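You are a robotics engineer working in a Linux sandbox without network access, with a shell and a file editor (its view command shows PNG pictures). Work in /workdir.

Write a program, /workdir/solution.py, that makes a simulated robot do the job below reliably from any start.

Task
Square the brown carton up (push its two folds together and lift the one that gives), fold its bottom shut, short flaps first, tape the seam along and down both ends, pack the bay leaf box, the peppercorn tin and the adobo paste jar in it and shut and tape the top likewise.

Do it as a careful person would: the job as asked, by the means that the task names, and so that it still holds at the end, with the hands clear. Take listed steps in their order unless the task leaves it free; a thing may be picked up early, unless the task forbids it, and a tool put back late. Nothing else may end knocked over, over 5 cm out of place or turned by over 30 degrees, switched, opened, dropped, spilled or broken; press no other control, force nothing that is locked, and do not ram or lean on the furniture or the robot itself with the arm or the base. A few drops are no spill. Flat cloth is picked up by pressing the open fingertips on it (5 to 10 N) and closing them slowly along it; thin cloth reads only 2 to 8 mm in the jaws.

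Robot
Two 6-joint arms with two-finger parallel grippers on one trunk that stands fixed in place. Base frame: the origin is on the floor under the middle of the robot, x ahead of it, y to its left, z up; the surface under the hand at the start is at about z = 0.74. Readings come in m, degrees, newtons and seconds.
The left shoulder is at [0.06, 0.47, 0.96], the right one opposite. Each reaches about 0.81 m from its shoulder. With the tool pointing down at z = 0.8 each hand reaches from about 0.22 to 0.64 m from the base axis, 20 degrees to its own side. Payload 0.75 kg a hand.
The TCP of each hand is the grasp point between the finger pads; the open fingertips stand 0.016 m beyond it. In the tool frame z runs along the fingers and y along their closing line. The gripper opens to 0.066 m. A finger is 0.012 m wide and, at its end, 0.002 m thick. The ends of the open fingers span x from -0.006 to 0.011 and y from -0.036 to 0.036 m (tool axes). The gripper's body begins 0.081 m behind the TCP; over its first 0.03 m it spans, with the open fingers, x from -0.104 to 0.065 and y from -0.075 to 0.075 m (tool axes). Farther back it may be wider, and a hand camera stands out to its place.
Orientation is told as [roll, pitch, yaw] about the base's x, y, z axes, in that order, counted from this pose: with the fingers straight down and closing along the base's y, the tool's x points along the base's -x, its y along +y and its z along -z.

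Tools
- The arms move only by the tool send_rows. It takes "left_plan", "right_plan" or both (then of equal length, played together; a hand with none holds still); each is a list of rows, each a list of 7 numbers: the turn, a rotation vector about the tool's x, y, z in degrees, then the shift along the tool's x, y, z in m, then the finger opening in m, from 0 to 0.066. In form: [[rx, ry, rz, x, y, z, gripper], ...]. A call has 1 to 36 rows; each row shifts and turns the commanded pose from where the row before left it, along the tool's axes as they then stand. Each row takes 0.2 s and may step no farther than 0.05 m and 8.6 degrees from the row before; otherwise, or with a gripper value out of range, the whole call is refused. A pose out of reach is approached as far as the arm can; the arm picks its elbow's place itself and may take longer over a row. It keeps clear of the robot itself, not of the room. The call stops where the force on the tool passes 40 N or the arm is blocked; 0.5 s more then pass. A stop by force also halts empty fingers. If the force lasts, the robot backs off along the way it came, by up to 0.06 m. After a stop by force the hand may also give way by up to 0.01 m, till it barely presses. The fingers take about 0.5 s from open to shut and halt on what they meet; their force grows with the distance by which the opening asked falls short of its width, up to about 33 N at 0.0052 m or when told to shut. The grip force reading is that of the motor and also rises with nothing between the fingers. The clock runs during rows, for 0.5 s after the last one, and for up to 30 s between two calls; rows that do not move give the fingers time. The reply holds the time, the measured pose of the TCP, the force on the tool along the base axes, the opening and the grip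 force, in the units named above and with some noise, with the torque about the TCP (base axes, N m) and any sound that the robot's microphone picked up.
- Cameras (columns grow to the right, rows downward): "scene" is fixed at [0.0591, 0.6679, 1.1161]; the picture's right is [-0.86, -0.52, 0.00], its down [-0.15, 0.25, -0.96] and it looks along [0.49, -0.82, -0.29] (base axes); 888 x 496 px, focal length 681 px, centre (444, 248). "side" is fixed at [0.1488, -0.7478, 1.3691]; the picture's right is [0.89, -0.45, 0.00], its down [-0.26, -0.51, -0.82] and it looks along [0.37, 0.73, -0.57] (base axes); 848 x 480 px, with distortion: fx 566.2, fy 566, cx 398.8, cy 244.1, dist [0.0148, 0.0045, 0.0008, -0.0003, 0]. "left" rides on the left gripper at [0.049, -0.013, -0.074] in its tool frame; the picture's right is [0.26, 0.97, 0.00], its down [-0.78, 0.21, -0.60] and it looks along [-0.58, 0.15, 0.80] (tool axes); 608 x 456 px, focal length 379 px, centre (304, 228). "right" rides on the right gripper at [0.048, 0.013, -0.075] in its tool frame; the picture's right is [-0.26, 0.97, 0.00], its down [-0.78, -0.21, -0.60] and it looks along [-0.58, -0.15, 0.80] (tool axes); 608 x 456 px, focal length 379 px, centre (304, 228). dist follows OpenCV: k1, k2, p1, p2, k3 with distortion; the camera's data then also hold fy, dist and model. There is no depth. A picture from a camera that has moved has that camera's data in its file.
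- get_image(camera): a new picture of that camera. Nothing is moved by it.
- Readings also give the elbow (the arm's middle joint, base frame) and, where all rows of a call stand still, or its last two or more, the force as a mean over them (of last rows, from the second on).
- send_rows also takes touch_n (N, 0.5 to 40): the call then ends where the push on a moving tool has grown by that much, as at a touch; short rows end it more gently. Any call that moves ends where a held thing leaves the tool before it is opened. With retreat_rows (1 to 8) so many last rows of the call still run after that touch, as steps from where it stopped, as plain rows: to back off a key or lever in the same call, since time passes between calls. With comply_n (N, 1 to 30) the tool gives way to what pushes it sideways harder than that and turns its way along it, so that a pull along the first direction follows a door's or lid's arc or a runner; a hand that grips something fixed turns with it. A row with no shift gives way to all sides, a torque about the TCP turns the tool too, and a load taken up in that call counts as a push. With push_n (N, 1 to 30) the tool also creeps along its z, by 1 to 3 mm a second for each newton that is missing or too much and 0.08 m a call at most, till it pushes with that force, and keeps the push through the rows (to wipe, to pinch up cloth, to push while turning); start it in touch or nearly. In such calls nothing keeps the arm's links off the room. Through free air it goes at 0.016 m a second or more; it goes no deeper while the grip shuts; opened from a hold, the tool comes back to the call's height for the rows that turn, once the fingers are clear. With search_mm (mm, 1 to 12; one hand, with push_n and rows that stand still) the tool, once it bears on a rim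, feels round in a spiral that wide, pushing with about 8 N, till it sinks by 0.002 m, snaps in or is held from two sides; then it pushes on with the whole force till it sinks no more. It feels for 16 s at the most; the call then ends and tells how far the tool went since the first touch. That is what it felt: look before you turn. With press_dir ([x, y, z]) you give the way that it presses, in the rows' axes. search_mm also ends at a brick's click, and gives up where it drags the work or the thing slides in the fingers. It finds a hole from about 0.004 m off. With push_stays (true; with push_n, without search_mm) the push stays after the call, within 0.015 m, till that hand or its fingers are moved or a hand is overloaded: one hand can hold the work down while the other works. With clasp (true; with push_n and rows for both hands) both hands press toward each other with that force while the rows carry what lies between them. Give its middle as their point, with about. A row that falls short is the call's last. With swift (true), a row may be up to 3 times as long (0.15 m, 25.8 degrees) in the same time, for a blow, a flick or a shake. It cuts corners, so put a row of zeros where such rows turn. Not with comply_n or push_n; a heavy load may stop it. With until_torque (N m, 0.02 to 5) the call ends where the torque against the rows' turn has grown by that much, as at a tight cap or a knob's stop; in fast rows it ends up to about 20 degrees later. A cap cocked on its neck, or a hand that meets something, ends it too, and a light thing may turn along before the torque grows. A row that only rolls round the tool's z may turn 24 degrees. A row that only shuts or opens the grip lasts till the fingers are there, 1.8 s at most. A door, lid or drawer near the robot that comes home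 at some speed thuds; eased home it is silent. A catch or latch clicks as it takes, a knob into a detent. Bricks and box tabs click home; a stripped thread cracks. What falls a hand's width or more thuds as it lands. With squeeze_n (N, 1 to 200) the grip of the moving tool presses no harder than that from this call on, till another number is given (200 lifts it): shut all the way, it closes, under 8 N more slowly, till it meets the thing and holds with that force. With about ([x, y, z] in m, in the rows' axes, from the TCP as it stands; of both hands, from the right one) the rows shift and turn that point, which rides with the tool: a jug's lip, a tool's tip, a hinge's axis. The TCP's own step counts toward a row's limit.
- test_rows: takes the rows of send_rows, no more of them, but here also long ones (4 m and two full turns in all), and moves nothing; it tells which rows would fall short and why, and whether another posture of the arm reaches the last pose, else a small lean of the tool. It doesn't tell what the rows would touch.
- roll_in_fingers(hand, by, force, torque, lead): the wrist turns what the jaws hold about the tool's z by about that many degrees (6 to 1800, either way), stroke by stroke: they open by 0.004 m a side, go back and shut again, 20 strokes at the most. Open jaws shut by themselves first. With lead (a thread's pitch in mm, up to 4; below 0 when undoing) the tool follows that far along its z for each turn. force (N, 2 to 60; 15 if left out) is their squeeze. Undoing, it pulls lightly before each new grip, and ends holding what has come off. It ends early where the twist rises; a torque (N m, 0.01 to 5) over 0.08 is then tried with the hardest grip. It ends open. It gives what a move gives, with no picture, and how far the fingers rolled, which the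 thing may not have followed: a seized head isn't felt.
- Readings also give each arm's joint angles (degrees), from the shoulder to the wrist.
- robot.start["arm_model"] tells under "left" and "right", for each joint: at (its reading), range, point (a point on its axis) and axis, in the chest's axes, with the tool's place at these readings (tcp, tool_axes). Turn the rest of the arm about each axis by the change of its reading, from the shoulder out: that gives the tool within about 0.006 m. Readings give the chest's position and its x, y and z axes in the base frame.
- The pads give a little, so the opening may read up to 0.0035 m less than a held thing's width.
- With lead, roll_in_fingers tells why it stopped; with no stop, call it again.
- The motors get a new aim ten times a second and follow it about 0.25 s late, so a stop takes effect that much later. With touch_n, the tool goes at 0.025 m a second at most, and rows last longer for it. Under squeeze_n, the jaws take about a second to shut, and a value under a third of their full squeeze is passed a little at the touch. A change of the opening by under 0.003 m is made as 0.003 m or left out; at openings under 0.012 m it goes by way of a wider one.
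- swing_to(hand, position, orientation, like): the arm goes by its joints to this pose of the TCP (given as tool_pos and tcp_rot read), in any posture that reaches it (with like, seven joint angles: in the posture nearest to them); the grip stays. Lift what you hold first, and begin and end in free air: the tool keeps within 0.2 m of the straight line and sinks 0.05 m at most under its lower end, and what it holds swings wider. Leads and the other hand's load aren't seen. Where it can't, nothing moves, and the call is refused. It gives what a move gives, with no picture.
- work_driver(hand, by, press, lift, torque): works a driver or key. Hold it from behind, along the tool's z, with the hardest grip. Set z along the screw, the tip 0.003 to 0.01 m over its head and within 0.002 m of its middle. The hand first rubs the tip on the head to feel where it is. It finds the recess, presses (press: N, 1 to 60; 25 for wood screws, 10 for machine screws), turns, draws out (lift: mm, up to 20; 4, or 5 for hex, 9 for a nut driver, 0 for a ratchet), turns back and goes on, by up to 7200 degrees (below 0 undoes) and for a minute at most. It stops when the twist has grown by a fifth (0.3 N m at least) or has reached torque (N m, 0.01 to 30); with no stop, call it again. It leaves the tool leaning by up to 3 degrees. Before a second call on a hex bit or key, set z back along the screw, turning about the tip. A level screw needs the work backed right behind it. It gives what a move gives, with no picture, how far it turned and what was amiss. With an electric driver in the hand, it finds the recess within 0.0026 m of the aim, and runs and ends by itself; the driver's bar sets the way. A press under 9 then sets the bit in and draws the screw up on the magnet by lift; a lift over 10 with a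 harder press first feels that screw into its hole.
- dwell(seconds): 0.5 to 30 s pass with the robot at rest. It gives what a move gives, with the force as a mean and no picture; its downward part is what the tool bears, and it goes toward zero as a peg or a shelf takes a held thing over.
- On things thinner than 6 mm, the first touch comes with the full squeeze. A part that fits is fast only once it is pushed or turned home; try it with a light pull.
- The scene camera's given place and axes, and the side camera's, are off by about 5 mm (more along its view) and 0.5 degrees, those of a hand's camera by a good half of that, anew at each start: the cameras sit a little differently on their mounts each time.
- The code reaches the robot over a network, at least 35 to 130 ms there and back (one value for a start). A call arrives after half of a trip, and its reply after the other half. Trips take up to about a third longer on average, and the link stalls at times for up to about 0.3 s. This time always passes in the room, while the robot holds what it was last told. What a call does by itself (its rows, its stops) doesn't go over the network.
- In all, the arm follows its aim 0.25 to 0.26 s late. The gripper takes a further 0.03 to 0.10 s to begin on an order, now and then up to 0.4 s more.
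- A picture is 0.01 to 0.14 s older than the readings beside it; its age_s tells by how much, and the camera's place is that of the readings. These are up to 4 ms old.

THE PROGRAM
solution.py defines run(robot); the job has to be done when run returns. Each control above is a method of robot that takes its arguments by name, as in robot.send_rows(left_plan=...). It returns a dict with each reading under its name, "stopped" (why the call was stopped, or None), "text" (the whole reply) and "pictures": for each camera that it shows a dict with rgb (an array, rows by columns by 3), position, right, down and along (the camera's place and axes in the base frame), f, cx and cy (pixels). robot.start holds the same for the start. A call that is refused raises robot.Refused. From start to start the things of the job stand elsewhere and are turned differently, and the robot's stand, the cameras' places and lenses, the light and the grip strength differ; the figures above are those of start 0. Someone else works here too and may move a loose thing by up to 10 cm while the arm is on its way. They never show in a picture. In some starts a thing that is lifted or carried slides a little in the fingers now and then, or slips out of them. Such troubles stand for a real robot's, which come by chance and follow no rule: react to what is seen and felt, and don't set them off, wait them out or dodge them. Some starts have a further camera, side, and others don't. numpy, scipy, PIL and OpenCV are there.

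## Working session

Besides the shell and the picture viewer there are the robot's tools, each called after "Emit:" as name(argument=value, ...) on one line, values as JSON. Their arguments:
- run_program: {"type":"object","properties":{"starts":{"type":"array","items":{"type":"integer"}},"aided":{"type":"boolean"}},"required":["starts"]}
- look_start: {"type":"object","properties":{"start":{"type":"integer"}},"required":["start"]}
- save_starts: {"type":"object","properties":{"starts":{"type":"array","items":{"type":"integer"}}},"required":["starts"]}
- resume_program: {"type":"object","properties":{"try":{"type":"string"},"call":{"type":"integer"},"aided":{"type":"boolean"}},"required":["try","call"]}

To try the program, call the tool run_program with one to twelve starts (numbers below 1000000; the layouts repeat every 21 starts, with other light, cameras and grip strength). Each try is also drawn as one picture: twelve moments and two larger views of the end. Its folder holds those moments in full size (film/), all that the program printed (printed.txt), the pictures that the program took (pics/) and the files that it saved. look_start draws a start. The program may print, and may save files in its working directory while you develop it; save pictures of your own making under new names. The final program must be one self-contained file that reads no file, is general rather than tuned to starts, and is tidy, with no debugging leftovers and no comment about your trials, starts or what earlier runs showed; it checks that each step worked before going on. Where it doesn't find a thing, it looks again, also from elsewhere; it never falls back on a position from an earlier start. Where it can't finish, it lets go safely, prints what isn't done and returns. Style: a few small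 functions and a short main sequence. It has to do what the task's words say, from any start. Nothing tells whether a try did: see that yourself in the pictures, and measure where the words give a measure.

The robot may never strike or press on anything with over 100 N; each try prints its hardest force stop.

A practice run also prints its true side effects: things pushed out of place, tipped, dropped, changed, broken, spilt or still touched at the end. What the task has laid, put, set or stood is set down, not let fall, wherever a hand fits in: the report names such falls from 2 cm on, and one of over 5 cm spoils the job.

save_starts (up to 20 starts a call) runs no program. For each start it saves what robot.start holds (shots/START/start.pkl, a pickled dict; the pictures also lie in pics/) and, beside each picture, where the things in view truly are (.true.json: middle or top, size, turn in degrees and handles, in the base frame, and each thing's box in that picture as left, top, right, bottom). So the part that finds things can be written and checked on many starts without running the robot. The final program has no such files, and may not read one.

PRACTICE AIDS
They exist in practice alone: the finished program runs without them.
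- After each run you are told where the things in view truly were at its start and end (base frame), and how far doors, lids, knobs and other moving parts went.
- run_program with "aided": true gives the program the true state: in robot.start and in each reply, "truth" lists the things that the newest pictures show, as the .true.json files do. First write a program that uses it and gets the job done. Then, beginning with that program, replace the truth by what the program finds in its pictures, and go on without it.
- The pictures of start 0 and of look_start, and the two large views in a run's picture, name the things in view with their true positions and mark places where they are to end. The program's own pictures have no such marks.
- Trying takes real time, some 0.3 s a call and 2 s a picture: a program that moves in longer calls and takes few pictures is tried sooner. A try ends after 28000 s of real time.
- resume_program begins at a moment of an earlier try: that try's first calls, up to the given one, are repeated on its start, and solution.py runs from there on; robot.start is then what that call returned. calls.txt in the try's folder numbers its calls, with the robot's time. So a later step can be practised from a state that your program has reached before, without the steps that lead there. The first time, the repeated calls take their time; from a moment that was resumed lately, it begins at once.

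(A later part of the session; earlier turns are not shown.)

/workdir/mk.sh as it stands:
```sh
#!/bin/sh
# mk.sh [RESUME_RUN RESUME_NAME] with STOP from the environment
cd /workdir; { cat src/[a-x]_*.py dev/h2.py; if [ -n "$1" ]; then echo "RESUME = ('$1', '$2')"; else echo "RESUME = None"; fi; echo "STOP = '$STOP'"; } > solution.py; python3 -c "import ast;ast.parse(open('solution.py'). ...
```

```bash
cd /workdir; cat src/h_plan.py src/i_pack.py src/k_job.py dev/h2.py
```

```text
# ---------------------------------------------------------------- choosing where to work

HAND_POINTS = np.vstack([block(*[np.linspace(low, high, 2 + int((high - low) / 0.035)) for low, high in part]) for part in (
    ((-0.017, 0.027), (-0.075, 0.075), (-0.1, -0.076)), ((0.027, 0.068), (-0.035, 0.035), (-0.095, -0.073)),
    ((-0.04, 0.035), (-0.035, 0.035), (-0.23, -0.1)), ((-0.12, -0.063), (-0.045, 0.045), (-0.142, -0.1)))])
FLAT_RIM = flat_outline()[0][::3] * V(1, 1, 0)


def rim_points(kind):
    """Points round the foot of a thing."""
    *half, radius, _ = kind.hull
    steps = block(np.linspace(-1, 1, 9), (-1, 1), [0]), block((-1, 1), np.linspace(-1, 1, 9), [0])
    return np.array([step * V(*half, 0) + radius * unit(step) for step in np.vstack(steps)])


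def over(value, limit, scale):
    return (max(0.0, value - limit) / scale) ** 2


class Room:
    """Where the things stand, and between which distances from the robot there is known to be bare table."""

    def __init__(self, front, back):
        self.front, self.back, self.things = front, back, {}

    def note(self, kind, site):
        self.things[kind.name] = (kind, site)
        return site

    def site(self, kind):
        return self.things[kind.name][1]

    def gap(self, points, without=()):
        """The least distance from points to a thing; below zero within one."""
        least = 1.0
        for kind, site in self.things.values():
            if not any(kind is other for other in without):
                *half, radius, top = kind.hull
                local = (points - site.place) @ site.axes
                beyond = np.abs(local[:, :2]) - half
                side = np.linalg.norm(np.maximum(beyond, 0), axis=1) + np.minimum(beyond.max(1), 0) - radius
                up = local[:, 2] - top
                least = min(least, np.where(np.minimum(side, up) > 0, np.hypot(side, up), np.maximum(side, up)).min())
        return least

    def crowding(self, points, without=()):
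        """A cost that grows as a thing's foot comes near other things or the back of the table."""
        return over(-self.gap(points, without), -0.022, 0.008) + over(points[:, 0].max(), self.back - 0.005, 0.008)

    def strain(self, side, pose, without=(), margin=0.018):
        """A cost that grows as a hand nears the end of its reach, the robot's own frame or a thing."""
        p, R, grip = pose[:3]
        wrist = p - R[:, 2] * HAND
        span = np.linalg.norm(wrist - SHOULDER[side])
        hand = p + np.vstack([HAND_POINTS, *finger_points(grip)]) @ R.T
        return (over(span, 0.568, 0.008) + over(0.2, span, 0.02) + over(-self.gap(hand, without), -margin, 0.008)
                + over(np.interp(wrist[2], (0.91, 0.97), (0.17, 0.14)), wrist[0], 0.015) * (side == 'left'))

    def strains(self, pairs, without=()):
        return [self.strain(side, pose, without) for pair in pairs for side, pose in zip(SHOULDER, pair)]


def best_site(costs, liked, seeds, leeway=V(0.05, 0.05, 10)):
    """The site with the least sum of costs, and otherwise nearest to one that is liked."""
    site = lambda x: Site(liked.place + V(x[0], x[1], 0), liked.yaw + x[2])
    score = lambda x: -sum(costs(site(x))) - np.sum((x / leeway) ** 2)
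    x = max((climb(score, V(*seed), V(0.03, 0.03, 8)) for seed in seeds), key=score)
    say('    site', site(x).place[:2].round(3), '%.0f' % site(x).yaw, 'cost %.1f' % -score(x), {i: round(float(c), 1) for i, c in enumerate(costs(site(x))) if c > 0.5})
    return site(x)


SEEDS = [(0, 0, 0), (-0.06, -0.03, 0), (0.03, -0.02, -15), (0, -0.05, 20)]
HOME = Site(V(0.41, -0.18, TABLE), -98)


def squaring_site(room, start):
    """Where both hands get at the flat carton's folds, and can clasp it once it is open."""
    def costs(flat):
        pairs = [(at_left_fold(flat, 0.008), at_right_fold(flat, 0, gap=0.012)),
                 (at_left_fold(flat, 0.02, 0, 38), at_right_fold(flat, 138)),
                 tumbling(flat.moved(u=-0.008), UPEND, False, 0.02)]
        return [*room.strains(pairs, [GUN]), over(room.front + 0.08, flat.place[0], 0.01),
                *[room.crowding(start.toward(flat, t).points(FLAT_RIM), [GUN]) for t in (0.6, 1)]]
    return best_site(costs, Site(V(0.4, -0.11, TABLE), -95), SEEDS, V(0.05, 0.05, 20))


def closing_poses(rim):
    return [(left_on_short(rim, 80), right_on_short(rim, -rim.u, -18)), (left_on_near(rim, -30), wedging(rim, -0.12, OPEN)),
            (left_on_near(rim, 72), rolling(rim, 0.2, 0.07)), (bracing(rim, 0.02), right_on_far(rim, -10)),
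            (holding(rim), rolling(rim, -0.02, 0.07))]


def working_site(room, how, without):
    """Where a tumble can end, and the flaps that are then uppermost can be shut and taped."""
    def costs(box):
        pairs = closing_poses(box.moved(z=MIDDLE[how.after] + RIM))
        return [*room.strains(pairs, without), *room.strains([tumbling(box, how, True, 0.02)], [GUN]),
                room.crowding(box.points(rim_points(BOX)), [GUN])]
    return best_site(costs, HOME, SEEDS)


def lying_site(room):
    def costs(box):
        pairs = [tumbling(box, LAY_BACK, True, 0.02), tumbling(box, STAND_UP, False, 0.02)]
        return [*room.strains(pairs, [GUN]), room.crowding(box.points(block((-END, 0, END), (-0.055, 0.127), [0])), [GUN])]
    return best_site(costs, HOME, SEEDS)


def turning_site(room, height):
    """Where the carton can be turned end for end."""
    def costs(box):
        pairs = [steering(Site(box.at(0, 0, height), yaw), wall, 0.015) for yaw, wall in ((-130, 180), (-130, 270), (-220, 270), (-220, 360))]
        return [*room.strains(pairs, [GUN]), room.crowding(box.points(drum(0, 0, math.hypot(END, SIDE_WALL), [0])), [GUN])]
    return best_site(costs, HOME, SEEDS[:2])


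def parking_site(room, flat, boxes):
    """Where the gun is out of the way of the flat carton and the right hand."""
    home = room.site(GUN)
    poses = [at_right_fold(flat, 0, gap=0.012)] + [tumbling(box, how, done, 0.03)[1] for box, how, done in boxes]

    def costs(gun):
        alone = Room(room.front, room.back)
        alone.note(GUN, gun)
        return [*[alone.strain('right', pose, margin=0.022) for pose in poses], over(home.place[1] - gun.place[1], 0.19, 0.005),
                over(-alone.gap(flat.points(FLAT_RIM)), -0.03, 0.008)]
    return best_site(costs, home, [(0, 0, 0), (0, -0.18, 0)], V(0.02, 0.1, 5))


# ---------------------------------------------------------------- packing

# The fingers tilt along the thing's azimuth and grip it off its middle by along; lean and veer help them to reach.
Grasp = namedtuple('Grasp', 'side azimuth tilt along lean veer', defaults=(0, 0))
PACKING_TILT = 27
SLOTS = {BAY.name: (-1, 1), TIN.name: (1, 1), JAR.name: (1, -1)}      # corners of the carton


def grasping(kind, item, grasp, grip=OPEN):
    way = heading(grasp.azimuth)
    axes = turn(way, grasp.lean) @ pointing(grasp.azimuth + grasp.veer, grasp.tilt)
    return item.at(0, 0, kind.hull[3] - 0.009) + way * grasp.along, axes, grip, NONE


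def grasp_cost(room, kind, item, grasp, lift):
    pose, without = grasping(kind, item, grasp), (kind, TRAY)
    if any(inverse(grasp.side, *stage[:2]) is None for stage in (pose, raised(pose, lift))):
        return 1000
    return max(room.strain(grasp.side, stage, without, 0.013) for stage in (pose, raised(pose, lift)))


def packing_grasp(room, kind, item):
    """The cost of the best grasp with which the right hand can put a thing into the carton, and that grasp."""
    radial = bearing(item.place - SHOULDER['right'])
    azimuths = (item.yaw, item.yaw + 180) if kind.period else radial + np.arange(-60, 61, 15)
    grasps = [Grasp('right', azimuth, PACKING_TILT, 0.02 * (kind is BAY)) for azimuth in azimuths]
    return min((grasp_cost(room, kind, item, grasp, 0.2) + 1 - cosd(grasp.azimuth - radial), grasp) for grasp in grasps)


def fetching_grasp(room, kind, item):
    """Likewise for any grasp of either hand that will do to bring the thing nearer."""
    grasps = []
    for side, tilt, lean in itertools.product(SHOULDER, (5, 20, 30, 40, 48), (0, -7, 7, -14, 14)):
        if kind.period:
            ways = itertools.product((item.yaw, item.yaw + 180), (0, -0.025, 0.025), (0, -10, 10))
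        else:
            ways = [(bearing(item.place - SHOULDER[side]) + turned, 0, 0) for turned in range(-90, 91, 15)]
        grasps += [Grasp(side, azimuth, tilt, along, lean, veer) for azimuth, along, veer in ways]
    unease = lambda grasp: np.sum((V(*grasp[2:]) / V(45, 0.03, 10, 10)) ** 2)
    return min((grasp_cost(room, kind, item, grasp, 0.07) + unease(grasp) + 0.3 * (1 - cosd(grasp.azimuth - bearing(item.place - SHOULDER[grasp.side]))), grasp) for grasp in grasps)


def halfway(room, kind, grasp):
    """A free spot where the right hand can take a thing over, and how the holding hand sets it down there."""
    tray, choices = room.site(TRAY), []
    for x, y, yaw in itertools.product(np.arange(room.front + 0.045, room.back - 0.03, 0.015), np.arange(-0.01, 0.19, 0.015), (35, 55, 75, 95)):
        item = Site(V(x, y, TABLE), yaw)
        foot = item.points(rim_points(kind))
        on_tray = np.all(np.abs((foot - tray.place) @ tray.axes)[:, :2] < V(0.069, 0.114))
        cost = over(-room.gap(foot, (kind, TRAY) if on_tray else (kind,)), -0.02, 0.005)
        if cost < 6 and np.linalg.norm(item.place[:2] - SHOULDER['right'][:2]) < 0.67:
            cost += grasp_cost(room, kind, item, Grasp('right', yaw, PACKING_TILT, 0.02 * (kind is BAY)), 0.2)
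            for azimuth in (yaw, yaw - 180) if kind.period else (yaw - 40, yaw - 130):
                way = Grasp(grasp.side, azimuth, grasp.tilt, grasp.along)
                choices.append((cost + grasp_cost(room, kind, item, way, 0.07) + ((y - 0.07) / 0.1) ** 2, len(choices), item, way))
    if not choices:
        raise Trouble(f'there is no free spot for the {kind.name}')
    say('    halfway', '%.1f' % min(choices)[0], min(choices)[2].place[:2], min(choices)[3])
    return min(choices)[2:]


def check_held(arm, kind):
    if not 0.042 < arm.opening < 0.058:
        raise Trouble(f'the {kind.name} is not in the fingers')


def pick(rig, arm, kind, item, grasp, lift):
    item = hover_over(rig, arm, kind, item, raised(grasping(kind, item, grasp), 0.07))
    pose = grasping(kind, item, grasp)
    rig.one(arm, arm.line(raised(pose, 0.035)))
    rig.settle(arm)
    rig.one(arm, arm.line(pose, step=0.008))
    rig.settle(arm)
    rig.one(arm, [(*pose[:2], 0, NONE)] * 6, squeeze_n=9 if kind is BAY else 16)
    show('gripped', kind)
    check_held(arm, kind)
    rig.one(arm, arm.line(raised(arm.pose, 0.03), raised(arm.pose, lift), step=0.018))
    show('lifted', kind)
    check_held(arm, kind)


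def put_down(rig, arm, kind, item, grasp):
    pose = grasping(kind, item, grasp, 0)
    send(rig, arm, raised(pose, 0.07))
    rig.one(arm, arm.line(raised(pose, 0.02), step=0.02))
    rig.settle(arm)
    rig.one(arm, arm.line(raised(pose, -0.002), step=0.005))
    show('put', kind)
    rig.one(arm, arm.line(*[(None, None, OPEN)] * 4, raised((*pose[:2], OPEN), 0.08), step=0.015))
    show('let go', kind)


def put_in(rig, kind, box):
    """Lowers a thing between the open flaps, moves it over to its corner and lets go of it on the floor."""
    arm, (end, side) = rig.right, SLOTS[kind.name]
    axes = box.axes @ pointing(90 * side, PACKING_TILT)
    at = lambda u, v, z, lean=0: (box.at(end * u, side * v, kind.hull[3] - 0.005 + z), turn(box.v, -end * lean) @ axes)
    way_in = [at(0, 0.018, 0.155), at(0, 0.041, 0.135), at(0, 0.042, 0.06), at(0.04, 0.042, 0.025, 9)]
    rig.travel(None, (*at(0, 0.018, 0.2), 0))
    rig.settle(arm)
    rig.move(right=arm.line(*way_in, step=0.012))
    rig.settle(arm)
    show('in', kind)
    rig.move(right=arm.line(at(0.04, 0.042, 0.003, 9), step=0.005))
    show('floor', kind)
    check_held(arm, kind)
    rig.move(right=arm.line(*[(None, None, 0.062)] * 4, at(0.04, 0.042, 0.04, 9), *way_in[2::-1], at(0, 0.018, 0.21), step=0.012))
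    show('packed', kind)


# ---------------------------------------------------------------- the job

STANDING, SHORT_IN, NEAR_IN, AJAR, SHUT = (0, 0, 0, 0), (66, 66, 0, 0), (87, 87, 45, 0), (87, 87, 50, 50), (90, 90, 90, 90)


class Job:
    """The steps of the job. Each looks first, and can be begun again after trouble."""

    def __init__(self, rig):
        self.rig = rig
        self.lie, self.flaps, self.bottom_shut, self.packed = 'flat', STANDING, False, []

    @property
    def rim(self):
        return self.box.moved(z=MIDDLE[self.lie] + RIM)

    def survey(self):
        rig = self.rig
        self.flat, views = calibrate(rig)
        foot = self.flat.points(FLAT_RIM)[:, 0]
        room = self.room = Room(min(0.29, foot.min()), foot.max() + 0.02)
        if room.back < 0.57:
            behind = V(room.back, HOME.place[1], TABLE)
            room.back = max(room.back, bare_depth(view_from(rig, rig.right, behind + V(-0.17, 0, 0.42), behind), behind))
        say('    front %.3f back %.3f (%.3f)' % (room.front, room.back, foot.max() + 0.02))
        for arm, kind, side in ((rig.right, GUN, V(0.45, -0.57, TABLE)), (rig.left, TRAY, V(0.48, 0.15, TABLE))):
            room.note(kind, look_for(rig, arm, kind, find(views, kind, side, 0.3) or Site(side, 0)))
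        for kind in (BAY, TIN, JAR):
            room.note(kind, look_for(rig, rig.left, kind, find(views, kind, room.site(TRAY).place, 0.15) or room.site(TRAY)))
        park(rig, rig.left)
        self.gun_home = room.site(GUN)

    def plan(self):
        room = self.room
        self.squaring, self.lying = squaring_site(room, self.flat), lying_site(room)
        self.working = {'inverted': working_site(room, UPEND, [GUN]), 'upright': working_site(room, STAND_UP, [GUN, BAY, TIN, JAR])}
        early = [(self.squaring, UPEND, False), (self.working['inverted'], UPEND, True)]
        late = [(self.lying, STAND_UP, False), (self.working['upright'], STAND_UP, True)]
        self.parking = parking_site(room, self.squaring, early + late)
        if not parking_site(room, self.squaring, early).near(room.site(GUN), 0.012, 5):
            self.fetch_gun()
            self.lay_gun(self.parking)

    def fetch_gun(self):
        take_gun(self.rig, self.room.note(GUN, look_for(self.rig, self.rig.right, GUN, self.room.site(GUN))))

    def lay_gun(self, site):
        lay_gun_down(self.rig, self.room.note(GUN, site))

    def see(self, *states, arms=None):
        """Finds the carton again, and tells in which of several states its flaps are."""
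        for _ in range(3):
            self.views = box_views(self.rig, arms or self.rig.arms, self.box, self.lie)
            fits = [(*fit_box(self.views, self.box, self.lie, flaps, not self.bottom_shut), flaps) for flaps in states or [self.flaps]]
            site, self.skew, angles, share, flaps = max(fits, key=lambda fit: fit[3])
            told(BOX, site, f'skew {self.skew:.1f} flaps {angles.round()} shares {[round(float(fit[3]), 2) for fit in fits]}')
            settled, self.box = site.near(self.box, 0.04, 20), site
            if share > 0.45 and settled:
                self.flaps = flaps
                return flaps
        raise Trouble('the carton is not seen as it should be')

    def bring(self, goal, distance=0.015, degrees=6):
        for _ in range(3):
            if self.box.near(goal, distance, degrees):
                return
            lift = MIDDLE[self.lie] + RIM - 0.025
            steer(self.rig, self.box.moved(z=lift), goal.moved(z=lift))
            self.box = goal
            self.see()
        raise Trouble('the carton could not be moved to its place')

    def square_up(self):
        rig = self.rig
        for tries in range(4):
            self.flat = look_for(rig, rig.right, FLAT, self.flat.moved(u=0.075)).moved(u=-0.075)
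            if self.flat.near(self.squaring, 0.006 + 0.003 * tries, 2 + tries):
                break
            slide(rig, self.flat, self.squaring, 0.075, 0.009, 12)
            self.flat = self.squaring
        self.box, self.lie = square(rig, self.flat), 'lying'
        self.see()

    def turn_over(self, how):
        goal = self.working.get(how.after, self.lying)
        tumble(self.rig, self.box, goal, how)
        self.box, self.lie, self.flaps, self.bottom_shut = goal, how.after, STANDING, how is not UPEND
        self.see()

    def shut(self):
        """Leaves the left hand holding the long flaps down."""
        rig = self.rig
        self.bring(self.working[self.lie])
        if self.flaps == STANDING:
            fold_short_flaps(rig, self.rim)
            if self.see(SHORT_IN, STANDING) != SHORT_IN:
                raise Trouble('the short flaps did not stay folded')
        if self.flaps == SHORT_IN:
            fold_near_flap(rig, self.rim)
            if self.see(NEAR_IN, SHORT_IN) != NEAR_IN:
                raise Trouble('the near flap did not stay folded')
        fold_long_flaps(rig, self.rim)
        if self.see(SHUT, AJAR, arms=[rig.right]) != SHUT:
            raise Trouble('the long flaps are not shut')

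    def tape_end(self, first, last=False):
        """Tapes the right half of the seam and the end wall below it."""
        rig = self.rig
        if not first:
            take_hold(rig, self.rim)
        self.fetch_gun()
        tape_half(rig, self.rim)
        let_go(rig, self.rim)
        self.lay_gun(self.gun_home if last else self.parking)
        self.see(SHUT, AJAR)
        say('    tape gaps', tape_gaps(self.views, self.rim))

    def turn_round(self):
        middle, goal = turning_site(self.room, MIDDLE[self.lie] + RIM - 0.025), self.working[self.lie]
        for site in (Site(middle.place, -130), Site(middle.place, -220), goal.moved(yaw=-180)):
            self.bring(site, 0.02, 8)
        self.box = self.box.moved(yaw=180)

    def pack_one(self):
        rig, room = self.rig, self.room
        room.note(BOX, self.box)
        waiting = [kind for kind in (BAY, TIN, JAR) if kind.name not in self.packed]
        kind = next((kind for kind in waiting if fetching_grasp(room, kind, room.site(kind))[0] < 8), waiting[-1])
        for _ in range(4):
            cost, grasp = packing_grasp(room, kind, room.site(kind))
            arm = rig.right if cost < 3 else getattr(rig, fetching_grasp(room, kind, room.site(kind))[1].side)
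            park(rig, rig.left if arm is rig.right else rig.right)
            item = room.note(kind, look_for(rig, arm, kind, room.site(kind)))
            cost, grasp = packing_grasp(room, kind, item)
            say('    packing grasp', kind.name, '%.1f' % cost, grasp)
            if cost < 4 and arm is rig.right:
                pick(rig, arm, kind, item, grasp, 0.2)
                put_in(rig, kind, self.box)
                self.packed.append(kind.name)
                del room.things[kind.name]
                self.see()
                return
            cost, grasp = fetching_grasp(room, kind, item)
            say('    fetching grasp', kind.name, '%.1f' % cost, grasp)
            if grasp.side == arm.side:
                spot, way = halfway(room, kind, grasp)
                pick(rig, arm, kind, item, grasp, 0.07)
                put_down(rig, arm, kind, room.note(kind, spot), way)
        raise Trouble(f'the {kind.name} could not be brought to the carton')
import os, pickle, time, traceback, io
np.set_printoptions(precision=3, suppress=True, linewidth=170)
DRY = False
LOG = open('log.txt', 'w')
def say(*a): print(*a, file=LOG, flush=True)
class Spy:
    def __init__(s, robot, first=0):
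        s.robot = robot; s.start = robot.start; s.Refused = robot.Refused; s.n = first; s.log = []; s.truth = {}; s.rig = None; s.rep = robot.start; s.note('start', {}, robot.start)
    def note(s, name, kw, rep):
        for t in rep.get('truth', []):
            n = t['name'].replace('brown carton ', ''); old = s.truth.get(n)
            if old and 'centre' in t and n in ('bay leaf box', 'peppercorn tin', 'adobo paste jar', 'pink tray', 'leaflet', 'red tape gun', 'brown carton') and name == 'get_image' or old and n in ('pink tray', 'leaflet'):
                if np.linalg.norm(V(*t['centre']) - old['centre']) > 0.004: say('    MOVED', n, old['centre'], t['centre'], old['yaw'], t['yaw'], 'calls', old['call'], s.n)
            s.truth[n] = dict(t, call=s.n)
        if 'left_tool_pos' in rep: s.rep = rep
        arms = {a.side: pickle.loads(pickle.dumps(a.__dict__)) for a in (s.rig.left, s.rig.right)} if s.rig else None
        s.log.append(dict(call=s.n, name=name, kw={k: v for k, v in kw.items() if 'plan' not in k}, arms=arms,
                          rep={k: ({c: {a: b for a, b in p.items() if a != 'rgb'} for c, p in v.items()} if k == 'pictures' else v) for k, v in rep.items()}))
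        if name not in ('start', 'get_image'):
            for line in rep['text'].split('\n'):
                if line.strip() and not line.startswith(('t:', 'left_', 'right_', 'chest', 'left joints', 'right joints', 'truth', 'stops so far')): say('    call', s.n, line[:230])
    def __getattr__(s, name):
        def call(**kw):
            rep = getattr(s.robot, name)(**kw); s.n += 1; s.note(name, kw, rep); return rep
        return call
NAMES = {'tray': 'pink tray', 'tape gun': 'red tape gun', 'flat carton': 'brown carton'}
def told(kind, site, text):
    T = SPY.truth; out = ['      saw', kind.name, site.place[:2], '%.1f' % site.yaw]
    if kind is BOX and 'left wall' in T and 'right wall' in T:
        a, b = V(*T['left wall']['centre']), V(*T['right wall']['centre']); t = dict(centre=(a + b) / 2, yaw=bearing(b - a), call=min(T['left wall']['call'], T['right wall']['call']))
        text += ' w %.1f' % T['left wall']['now']
    else: t = T.get(NAMES.get(kind.name, kind.name))
    if t:
        c = V(*t['centre']) + (heading(t['yaw']) * 0.075 if kind is FLAT else 0)
        out += ['err', ((site.place - c)[:2] * 1000).round().astype(int), '%.1f' % ((site.yaw - t['yaw'] + 90) % 180 - 90) if kind.period else '', 'old' if t['call'] < SPY.n - 4 else '']
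    say(*out, text)
def show(tag='', thing=None):
    T = SPY.truth; g = lambda n: T.get(n, {}).get('now'); c = T.get('brown carton', {}); r = SPY.rig
    f = lambda v: '/'.join('-' if x is None else f'{x:.0f}' for x in v)
    out = [f"[{SPY.n}] {tag} t={SPY.rep['t']:.0f}"] + [f"{a.side[0]}:e{f((a.at[0] - a.goal[0]) * 1000)} F{f(a.force)} o{a.opening * 1000:.0f}" + (f' J{f(np.degrees(a.reading - a.target))}' if np.abs(a.reading - a.target).max() > 0.1 else '') for a in (r.left, r.right)]
    if T: out += ['w', g('left wall'), 'b', f([g(n + ' bottom flap') for n in ('left', 'right', 'front', 'back')]), 't', f([g(n + ' top flap') for n in ('left', 'right', 'front', 'back')]), f(V(*c.get('centre', (0, 0, 0))) * 1000), f([c.get('yaw'), c.get('tilt')])]
    t = T.get('red tape gun' if thing == 1 else thing.name) if thing else None
    if t:
        arm = min(r.arms, key=lambda a: np.linalg.norm(a.at[0] - t['centre'])); p, R = arm.at
        out += ['|', f(V(*t['centre']) * 1000), f([t['yaw'], t['tilt']]), 'in hand', f(R.T @ (V(*t['centre']) - p) * 1000), 'old' if t['call'] != SPY.n else '']
    say(*out)
def pack_state(x):
    if isinstance(x, Site): return ('@site', x.place, x.yaw)
    if isinstance(x, Room): return ('@room', x.front, x.back, {n: pack_state(s) for n, (k, s) in x.things.items()})
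    if isinstance(x, dict): return {k: pack_state(v) for k, v in x.items() if k not in ('rig', 'views')}
    return x
def unpack_state(x):
    if isinstance(x, tuple) and x and isinstance(x[0], str) and x[0] == '@site': return Site(*x[1:])
    if isinstance(x, tuple) and x and isinstance(x[0], str) and x[0] == '@room':
        r = Room(*x[1:3]); [r.note(k, unpack_state(x[3][k.name])) for k in (BAY, TIN, JAR, TRAY, GUN, BOX) if k.name in x[3]]; return r
    if isinstance(x, dict): return {k: unpack_state(v) for k, v in x.items()}
    return x
def checkpoint(name, job):
    r = SPY.rig
    r.wait(0.5) if SPY.log[-1]['name'] == 'get_image' else None
    pickle.dump(dict(call=SPY.n, arms={a.side: a.__dict__ for a in r.arms}, truth=SPY.truth, state=pack_state(job.__dict__)), open(f'ck_{name}.pkl', 'wb'))
    say('CHECKPOINT', name, SPY.n)
def run(robot):
    global SPY
    here = os.getcwd().split('start')[-1]
    ck = pickle.load(open(f'/workdir/runs/{RESUME[0]}_start{here}/ck_{RESUME[1]}.pkl', 'rb')) if RESUME else None
    SPY = Spy(robot, ck['call'] if ck else 0); rig = SPY.rig = Rig(SPY); job = SPY.job = Job(rig)
    if ck:
        SPY.truth = {**ck['truth'], **SPY.truth}; job.__dict__.update(unpack_state(ck['state']))
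        for a in rig.arms: a.__dict__.update(ck['arms'][a.side])
    face = lambda p: [(p + 'shut', job.shut), (p + 'tape1', lambda: job.tape_end(True)), (p + 'spin', job.turn_round), (p + 'tape2', lambda: job.tape_end(False, p == 't_'))]
    todo = [('survey', job.survey), ('plan', job.plan), ('square', job.square_up), ('upend', lambda: job.turn_over(UPEND)), *face('b_'),
            ('back', lambda: job.turn_over(LAY_BACK)), ('stand', lambda: job.turn_over(STAND_UP)), *[(f'pack{i}', job.pack_one) for i in (1, 2, 3)], *face('t_')]
    names = [n for n, _ in todo]
    try:
        for name, step in todo[names.index(RESUME[1]) + 1 if RESUME else 0:]:
            step(); checkpoint(name, job)
            if name == STOP: break
    except Exception: say('FAILED', *[l for l in traceback.format_exc().split('\n') if 'File' in l or 'Error' in l or 'Trouble' in l][-6:], sep='\n')
    finally: pickle.dump(SPY.log, open('log.pkl', 'wb'))
```

```bash
cd /workdir; cat tools/dry2.py; cat tools/ed.py; cat tools/lib.py; cat tools/plans.py; STOP= ./mk.sh
```

```text
# kinematic dry run of the whole job with vision stubbed: unreachable poses, tight spans, near misses of swings
import sys,os,pickle,types,traceback
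exec(open('/workdir/tools/plans.py').read().split("if __name__=='__main__':\n  for")[0])
os.makedirs('/tmp/dry',exist_ok=True); os.chdir('/tmp/dry')
VERB=len(sys.argv)>2; NOTES=[]
say=(lambda *a: print(*a) if str(a[0]).startswith(('    half','    pack','    fetch')) else None) if VERB else (lambda *a:None)
show=told=lambda *a:None
class Fake:
    Refused=Exception
    def __init__(s): s.start=pickle.load(open('/workdir/shots/0/start.pkl','rb')); s.t=0; s.n=0
    def rep(s):
        r=dict(s.start,stopped=None,text='',t=s.t,pictures={},heard='rip'); s.n+=1
        for a in rig.arms:
            p,R=forward(a.side,a.target); h=a.side
            r[h+'_tool_pos']=p; r[h+'_tcp_rot']=Rotation.from_matrix(R@DOWN).as_euler('xyz',degrees=True); r[h+'_joint angles']=np.insert(np.degrees(a.target*JOINT_SIGNS[h]),2,0); r[h+'_opening']=a.grip or (0.05 if STEP.startswith('pack') else 0.022)
        return r
    def send_rows(s,**kw): s.t+=0.5+0.2*len(kw.get('left_plan') or kw['right_plan']); return s.rep()
    def dwell(s,seconds): return s.rep()
Rig.look=lambda s,a: types.SimpleNamespace(arm=a)
def calibrate(rig):
    park(rig, rig.left); view_from(rig, rig.right, (0.3, -.24, 1.17), V(.42,-.24,TABLE), 90)
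    for arm in (rig.right, rig.left):
        for eye, roll in CALIBRATION_VIEWS[arm.side]: view_from(rig, arm, eye, FLAT0.at(.07,0), roll)
        park(rig, arm)
    return FLAT0,[]
def find(views,kind,middle,size):
    if kind is FLAT: return job.flat.moved(u=.075)
    return job.room.site(kind) if kind.name in job.room.things else ROOM.site(kind)
refit=lambda views,kind,rough: rough
bare_depth=lambda v,m: ROOM.back
fit_box=lambda views,site,lie,flaps,both:(site,0,V(*flaps),1 if flaps!=AJAR else .5)
tape_gaps=lambda *a:[0,0]
oldmove=Rig.move
def move(rig,left=None,right=None,**o):
    fr=sys._getframe(1); travel=fr.f_code.co_name=='travel'
    while fr.f_code.co_name in('travel','go','one','send','view_from','park','follow','settle','hover_over'): fr=fr.f_back
    where=f'{STEP}:{fr.f_code.co_name}:{fr.f_lineno}'; clouds=[]
    for a,path in ((rig.left,left),(rig.right,right)):
        if not path: clouds.append([a.goal[0]+np.vstack([HAND_POINTS,*finger_points(a.grip)])@a.goal[1].T]); continue
        q=a.target; Q=[q]; W=[]; C=[]
        for k in path:
            q1=inverse(a.side,k[0],k[1],q)
            if q1 is None: print('   unreachable',where,a.side,k[0],'span',np.linalg.norm(k[0]-k[1][:,2]*HAND-SHOULDER[a.side]).round(3)); break
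            q=q1; Q.append(q); W.append(k[0]-k[1][:,2]*HAND); C.append(k[0]+np.vstack([HAND_POINTS,*finger_points(k[2])])@k[1].T)
        clouds.append(C)
        if not W: continue
        Q=np.degrees(Q); W=np.array(W); span=np.linalg.norm(W-SHOULDER[a.side],axis=1); n=[]
        if span.max()>.583: n.append('span %.3f'%span.max())
        if span.min()<.19: n.append('span %.3f'%span.min())
        if W[:,0].min()<.135 and W[W[:,0].argmin(),2]<1.03: n.append('wrist %s'%W[W[:,0].argmin()].round(2))
        if np.abs(np.diff(Q,axis=0)).max()>15: n.append('jump %.0f'%np.abs(np.diff(Q,axis=0)).max())
        if not travel and np.abs(Q[:,4]).min()<12: n.append('j5 %.0f'%np.abs(Q[:,4]).min())
        if hasattr(job,'room'):
            r=Room(0,0); r.things={k:v for k,v in job.room.things.items() if k!='carton' and not (k=='tape gun' and 'gun' in fr.f_code.co_name) and not(STEP.startswith('pack') and fr.f_code.co_name in('pick','put_down','put_in') and k in('tray',fr.f_locals['kind'].name))}
            if travel and job.lie!='flat':
                top={'lying':.157,'inverted':.177,'upright':.105}[job.lie]+(0 if job.lie=='lying' or job.flaps==SHUT else .076)
                r.note(BOX._replace(hull=(END,.127 if job.lie=='lying' else SIDE_WALL,0,top)),job.box)
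            for k,v in r.things.items():
                one=Room(0,0); one.things={k:v}; g=one.gap(np.vstack(C))
                if g<(.015 if travel else .006): n.append('%s %.0f'%(k,g*1000))
        if n: NOTES.append(f'{where} {a.side[0]} '+' '.join(n))
    if all(clouds):
        g=min(np.linalg.norm(clouds[0][min(i,len(clouds[0])-1)][::3,None]-clouds[1][min(i,len(clouds[1])-1)][::3],axis=2).min() for i in range(0,max(map(len,clouds)),2))
        if g<(.012 if 'near_flap' in where else .03): NOTES.append(f'{where} hands %.0f'%(g*1000))
    return oldmove(rig,left,right,**o)
Rig.move=move
seen=set()
for s in eval(sys.argv[1]):
    ROOM,FLAT0=true_room(s); robot=Fake(); rig=Rig(robot); job=Job(rig); NOTES.clear()
    face = lambda p: [(p + 'shut', job.shut), (p + 'tape1', lambda: job.tape_end(True)), (p + 'spin', job.turn_round), (p + 'tape2', lambda: job.tape_end(False, p == 't_'))]
    todo = [('survey', job.survey), ('plan', job.plan), ('square', job.square_up), ('upend', lambda: job.turn_over(UPEND)), *face('b_'),
            ('back', lambda: job.turn_over(LAY_BACK)), ('stand', lambda: job.turn_over(STAND_UP)), *[(f'pack{i}', job.pack_one) for i in (1, 2, 3)], *face('t_')]
    try:
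        for STEP,f in todo: f()
    except Exception as e: print('FAILED',STEP,[l.strip()[-45:] for l in traceback.format_exc().split('\n') if 'File' in l][-3:],e)
    new=[n for n in dict.fromkeys(NOTES) if n not in seen]; seen|=set(new)
    print('#',s,'t %.0f calls %d'%(robot.t,robot.n),'; '.join(new))
def sub(f,a,b,n=1):
    f='/workdir/'+f; s=open(f).read(); assert a in s,(f,a); open(f,'w').write(s.replace(a,b) if n==0 else s.replace(a,b,n))
def between(f,a,b,new):
    f='/workdir/'+f; s=open(f).read(); i=s.index(a); j=s.index(b,i) if b else len(s); open(f,'w').write(s[:i]+new+s[j:])
import sys, pickle, json, glob, time
sys.path.insert(0,'/workdir/tools')
for _f in sorted(glob.glob('/workdir/src/[a-x]_*.py')): exec(compile(open(_f).read(),_f,'exec'))
np.set_printoptions(precision=4, suppress=True, linewidth=170)
from montage import montage
def layout(s):
    T={}
    for f in glob.glob(f'/workdir/shots/{s}/pics/*.true.json'):
        for t in json.load(open(f))['things']: T[t['name'].replace('brown carton ','')]=t
    i=T['inside']; B=turn(Z,i['yaw']); c=V(*i['top'][:2],TABLE)+B@V(0,0.0447,0)
    return T,c,i['yaw']
def rectify(view,o,ea,eb,ra,rb,res,grid=0.01,gamma=0.7):
    a=np.arange(ra[0],ra[1],res); b=np.arange(rb[1],rb[0],-res); A,B=np.meshgrid(a,b)
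    u=view.pixels(o+A[...,None]*ea+B[...,None]*eb).astype(np.float32)
    im=cv2.remap(view.rgb,u[...,0],u[...,1],cv2.INTER_CUBIC); im=(255*(np.clip(im,0,255)/255.)**gamma).astype(np.uint8)
    if grid:
        ov=im.copy()
        for k in range(int(np.ceil(ra[0]/grid)),int(ra[1]/grid)+1):
            x=int(round((k*grid-ra[0])/res)); cv2.line(ov,(x,0),(x,len(b)),(0,255,255) if k%5==0 else (0,90,255),1)
        for k in range(int(np.ceil(rb[0]/grid)),int(rb[1]/grid)+1):
            y=int(round((rb[1]-k*grid)/res)); cv2.line(ov,(0,y),(len(a),y),(0,255,255) if k%5==0 else (0,90,255),1)
        im=cv2.addWeighted(im,0.7,ov,0.3,0)
        for k in range(int(np.ceil(ra[0]/grid/5)),int(ra[1]/grid/5)+1): cv2.putText(im,str(int(round(k*5000*grid))),(int((k*5*grid-ra[0])/res),12),0,0.45,(255,255,0))
        for k in range(int(np.ceil(rb[0]/grid/5)),int(rb[1]/grid/5)+1): cv2.putText(im,str(int(round(k*5000*grid))),(0,int((rb[1]-k*5*grid)/res)),0,0.45,(255,255,0))
    return im
def loadpic(f):
    p=json.load(open(f.replace('.png','.json'))); p={k:np.array(v) if isinstance(v,list) else v for k,v in p.items()}; p['rgb']=cv2.imread(f)[...,::-1].copy(); return p
class FakeArm:
    def __init__(s,side,pic,errors,opening=OPEN,near=None):
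        s.side=side; s.errors=errors; s.opening=opening; place,axes=mount(side)
        R=np.column_stack([pic['right'],pic['down'],pic['along']])@axes.T; U,_,W=np.linalg.svd(R); R=U@W
        s.reading=near if near is not None else inverse(side,pic['position']-R@place,R)
def views_of(run, errors=None, upto=10**6):
    """Hand-camera views of a run: (call, View, truth so far)."""
    d=glob.glob(f'/workdir/runs/{run}')[0]; log=pickle.load(open(d+'/log.pkl','rb')); fs=[f for f in sorted(glob.glob(d+'/pics/*.png')) if '/000_' not in f]
    n=sum(e['name']=='get_image' for e in log); fs=fs[len(fs)-n:]; k=0; T={}; out=[]
    if errors is None and glob.glob(d+'/ck_*.pkl'): errors={s:a['errors'] for s,a in pickle.load(open(glob.glob(d+'/ck_*.pkl')[0],'rb'))['arms'].items()}
    for e in log:
        for t in e['rep'].get('truth',[]): T[t['name'].replace('brown carton ','')]=dict(t,call=e['call'])
        if e['name']=='get_image':
            side=e['kw']['camera']; f=fs[k]; k+=1
            if side not in('left','right') or e['call']>upto: continue
            assert side in f,(f,side)
            A=Arm.__new__(Arm); A.__dict__.update(e['arms'][side]); A.errors=errors[side] if errors else A.errors
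            v=View(A,loadpic(f)); v.file=f; out.append((e['call'],v,dict(T)))
    return out
exec(open('/workdir/tools/plotlay.py').read().split("if __name__")[0])
say=lambda *a: print(*a[1:],end=' |')
def true_room(s):
    T,c,yaw=things(s); flat=Site(c,yaw); P=flat.points(FLAT_RIM); S=lambda t: Site(V(*t['centre'][:2],TABLE),t['yaw'])
    back=P[:,0].max()+.02
    if 'leaflet' in T: L=S(T['leaflet']); back=max(back,L.at(0,-.0965)[0]-.005-abs(cosd(L.yaw))*.1)
    room=Room(min(.29,P[:,0].min()),back)
    for k in (BAY,TIN,JAR): room.note(k,S(T[k.name]))
    room.note(TRAY,S(T.get('pink tray',T['peppercorn tin'])))
    room.note(GUN,S(T['red tape gun']) if 'red tape gun' in T else Site(flat.at(.26,0)-Y*.13,0))
    return room,flat
if __name__=='__main__':
  for s in range(21):
    room,flat=true_room(s); t=time.time(); print('\n#',s,'back %.2f'%room.back,end=' ')
    sq=squaring_site(room,flat); a=working_site(room,UPEND,[GUN]); tu=turning_site(room,.152); print('\n     ',end=''); ly=lying_site(room); b=working_site(room,STAND_UP,[GUN,BAY,TIN,JAR])
    print('gun',room.site(GUN).place[:2].round(2),end=' '); parking_site(room,sq,[(sq,UPEND,False),(a,UPEND,True),(a,LAY_BACK,False),(ly,STAND_UP,False),(b,STAND_UP,True)])
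  print('t %.1f'%(time.time()-t))
```

Emit:
run_program(starts=[10], aided=true)

```text
start 10: the program crashed; ended at 347 s after 196 calls; force stops 0; side effects: none; picture: runs/065_start10/film.png
truly, at the start (base frame, m): brown carton middle [0.423, -0.038, 0.742], turned -91.0 degrees; bay leaf box middle [0.579, 0.196, 0.762], turned -166.0 degrees; brown carton inside top [0.379, -0.037, 0.818], turned -91.0 degrees; peppercorn tin middle [0.565, 0.275, 0.764], turned -170.0 degrees; adobo paste jar middle [0.55, 0.353, 0.764], turned -170.0 degrees; pink tray middle [0.565, 0.275, 0.747], turned -170.0 degrees; brown carton left bottom flap middle [0.339, -0.001, 0.748], turned to 0.0 degrees (shut 90.0, open 0.0); brown carton front bottom flap middle [0.335, -0.036, 0.742], turned to 0.0 degrees (shut 90.0, open 0.0); brown carton left wall middle [0.424, -0.003, 0.748], turned to 2.0 degrees (shut 90.0, open 0.0); brown carton back bottom flap middle [0.332, -0.186, 0.751], turned to 0.0 degrees (shut 90.0, open 0.0); brown carton right bottom flap middle [0.335, -0.221, 0.744], turned to -0.0 degrees (shut 90.0, open 0.0); brown carton back wall middle [0.421, -0.188, 0.751], turned to 178.0 degrees (shut 90.0, open 0.0); brown carton left top flap middle [0.509, -0.004, 0.748], turned to 0.0 degrees (shut 90.0, open 0.0); brown carton right wall middle [0.42, -0.223, 0.744], turned to 2.0 degrees (shut 90.0, open 0.0); brown carton front top flap middle [0.512, -0.039, 0.742], turned to 0.0 degrees (shut 90.0, open 0.0); brown carton back top flap middle [0.51, -0.189, 0.751], turned to 0.0 degrees (shut 90.0, open 0.0)
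truly, at the end (base frame, m): brown carton middle [0.324, -0.186, 0.866], turned -97.0 degrees; bay leaf box middle [0.579, 0.196, 0.762], turned -166.0 degrees; brown carton inside top [0.4, -0.195, 0.911], turned -97.0 degrees; peppercorn tin middle [0.565, 0.275, 0.764], turned -170.0 degrees; adobo paste jar middle [0.55, 0.353, 0.764], turned -170.0 degrees; brown carton right bottom flap middle [0.391, -0.271, 0.928], turned to 66.7 degrees (shut 90.0, open 0.0); brown carton front bottom flap middle [0.329, -0.186, 0.955], turned to 7.8 degrees (shut 90.0, open 0.0); brown carton back bottom flap middle [0.476, -0.205, 0.955], turned to -0.4 degrees (shut 90.0, open 0.0); brown carton left bottom flap middle [0.408, -0.12, 0.924], turned to 73.5 degrees (shut 90.0, open 0.0); brown carton right wall middle [0.387, -0.306, 0.866], turned to 89.4 degrees (shut 90.0, open 0.0); brown carton left wall middle [0.413, -0.084, 0.866], turned to 89.4 degrees (shut 90.0, open 0.0); brown carton back wall middle [0.476, -0.205, 0.866], turned to 90.6 degrees (shut 90.0, open 0.0); brown carton right top flap middle [0.387, -0.306, 0.782], turned to -0.0 degrees (shut 90.0, open 0.0); brown carton left top flap middle [0.413, -0.084, 0.782], turned to 0.0 degrees (shut 90.0, open 0.0); brown carton front top flap middle [0.325, -0.186, 0.778], turned to 1.7 degrees (shut 90.0, open 0.0); brown carton back top flap middle [0.477, -0.205, 0.778], turned to -1.2 degrees (shut 90.0, open 0.0)
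truly, parts that move: brown carton left bottom flap turns from 90 (shut) to 0 (open) degrees: 0 at the start, 0 to 119.1 on the way, 73.5 at the end; brown carton front bottom flap turns from 90 (shut) to 0 (open) degrees: 0 at the start, 0 to 79.4 on the way, 7.8 at the end; brown carton left wall turns from 90 (shut) to 0 (open) degrees: 2 at the start, 2 to 135 on the way, 89.4 at the end; brown carton back bottom flap turns from 90 (shut) to 0 (open) degrees: 0 at the start, -0.4 to 2.9 on the way, -0.4 at the end; brown carton right bottom flap turns from 90 (shut) to 0 (open) degrees: -0 at the start, -0 to 113.6 on the way, 66.7 at the end; brown carton back wall turns from 90 (shut) to 0 (open) degrees: 178 at the start, 45 to 178 on the way, 90.6 at the end; brown carton left top flap turns from 90 (shut) to 0 (open) degrees: 0 at the start, 0 to 0 on the way, 0 at the end; brown carton right wall turns from 90 (shut) to 0 (open) degrees: 2 at the start, 2 to 135 on the way, 89.4 at the end
Traceback (most recent call last):
  File "solution.py", line 1654, in run
    step(); checkpoint(name, job)
    ~~~~^^
  File "solution.py", line 1529, in shut
    raise Trouble('the near flap did not stay folded')
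<run_path>.Trouble: the near flap did not stay folded

During handling of the above exception, another exception occurred:

Traceback (most recent call last):
  File "solution.py", line 1656, in run
    except Exception: say('FAILED', *[l for l in traceback.format_exc().split('\n') if 'File' in l or 'Error' in l or 'Trouble' in l][-6:], sep='\n')
                      ~~~^^^^^^^^^^^^^^^^^^^^^^^^^^^^^^^^^^^^^^^^^^^^^^^^^^^^^^^^^^^^^^^^^^^^^^^^^^^^^^^^^^^^^^^^^^^^^^^^^^^^^^^^^^^^^^^^^^^^^^^^^^^^
TypeError: say() got an unexpected keyword argument 'sep'
```

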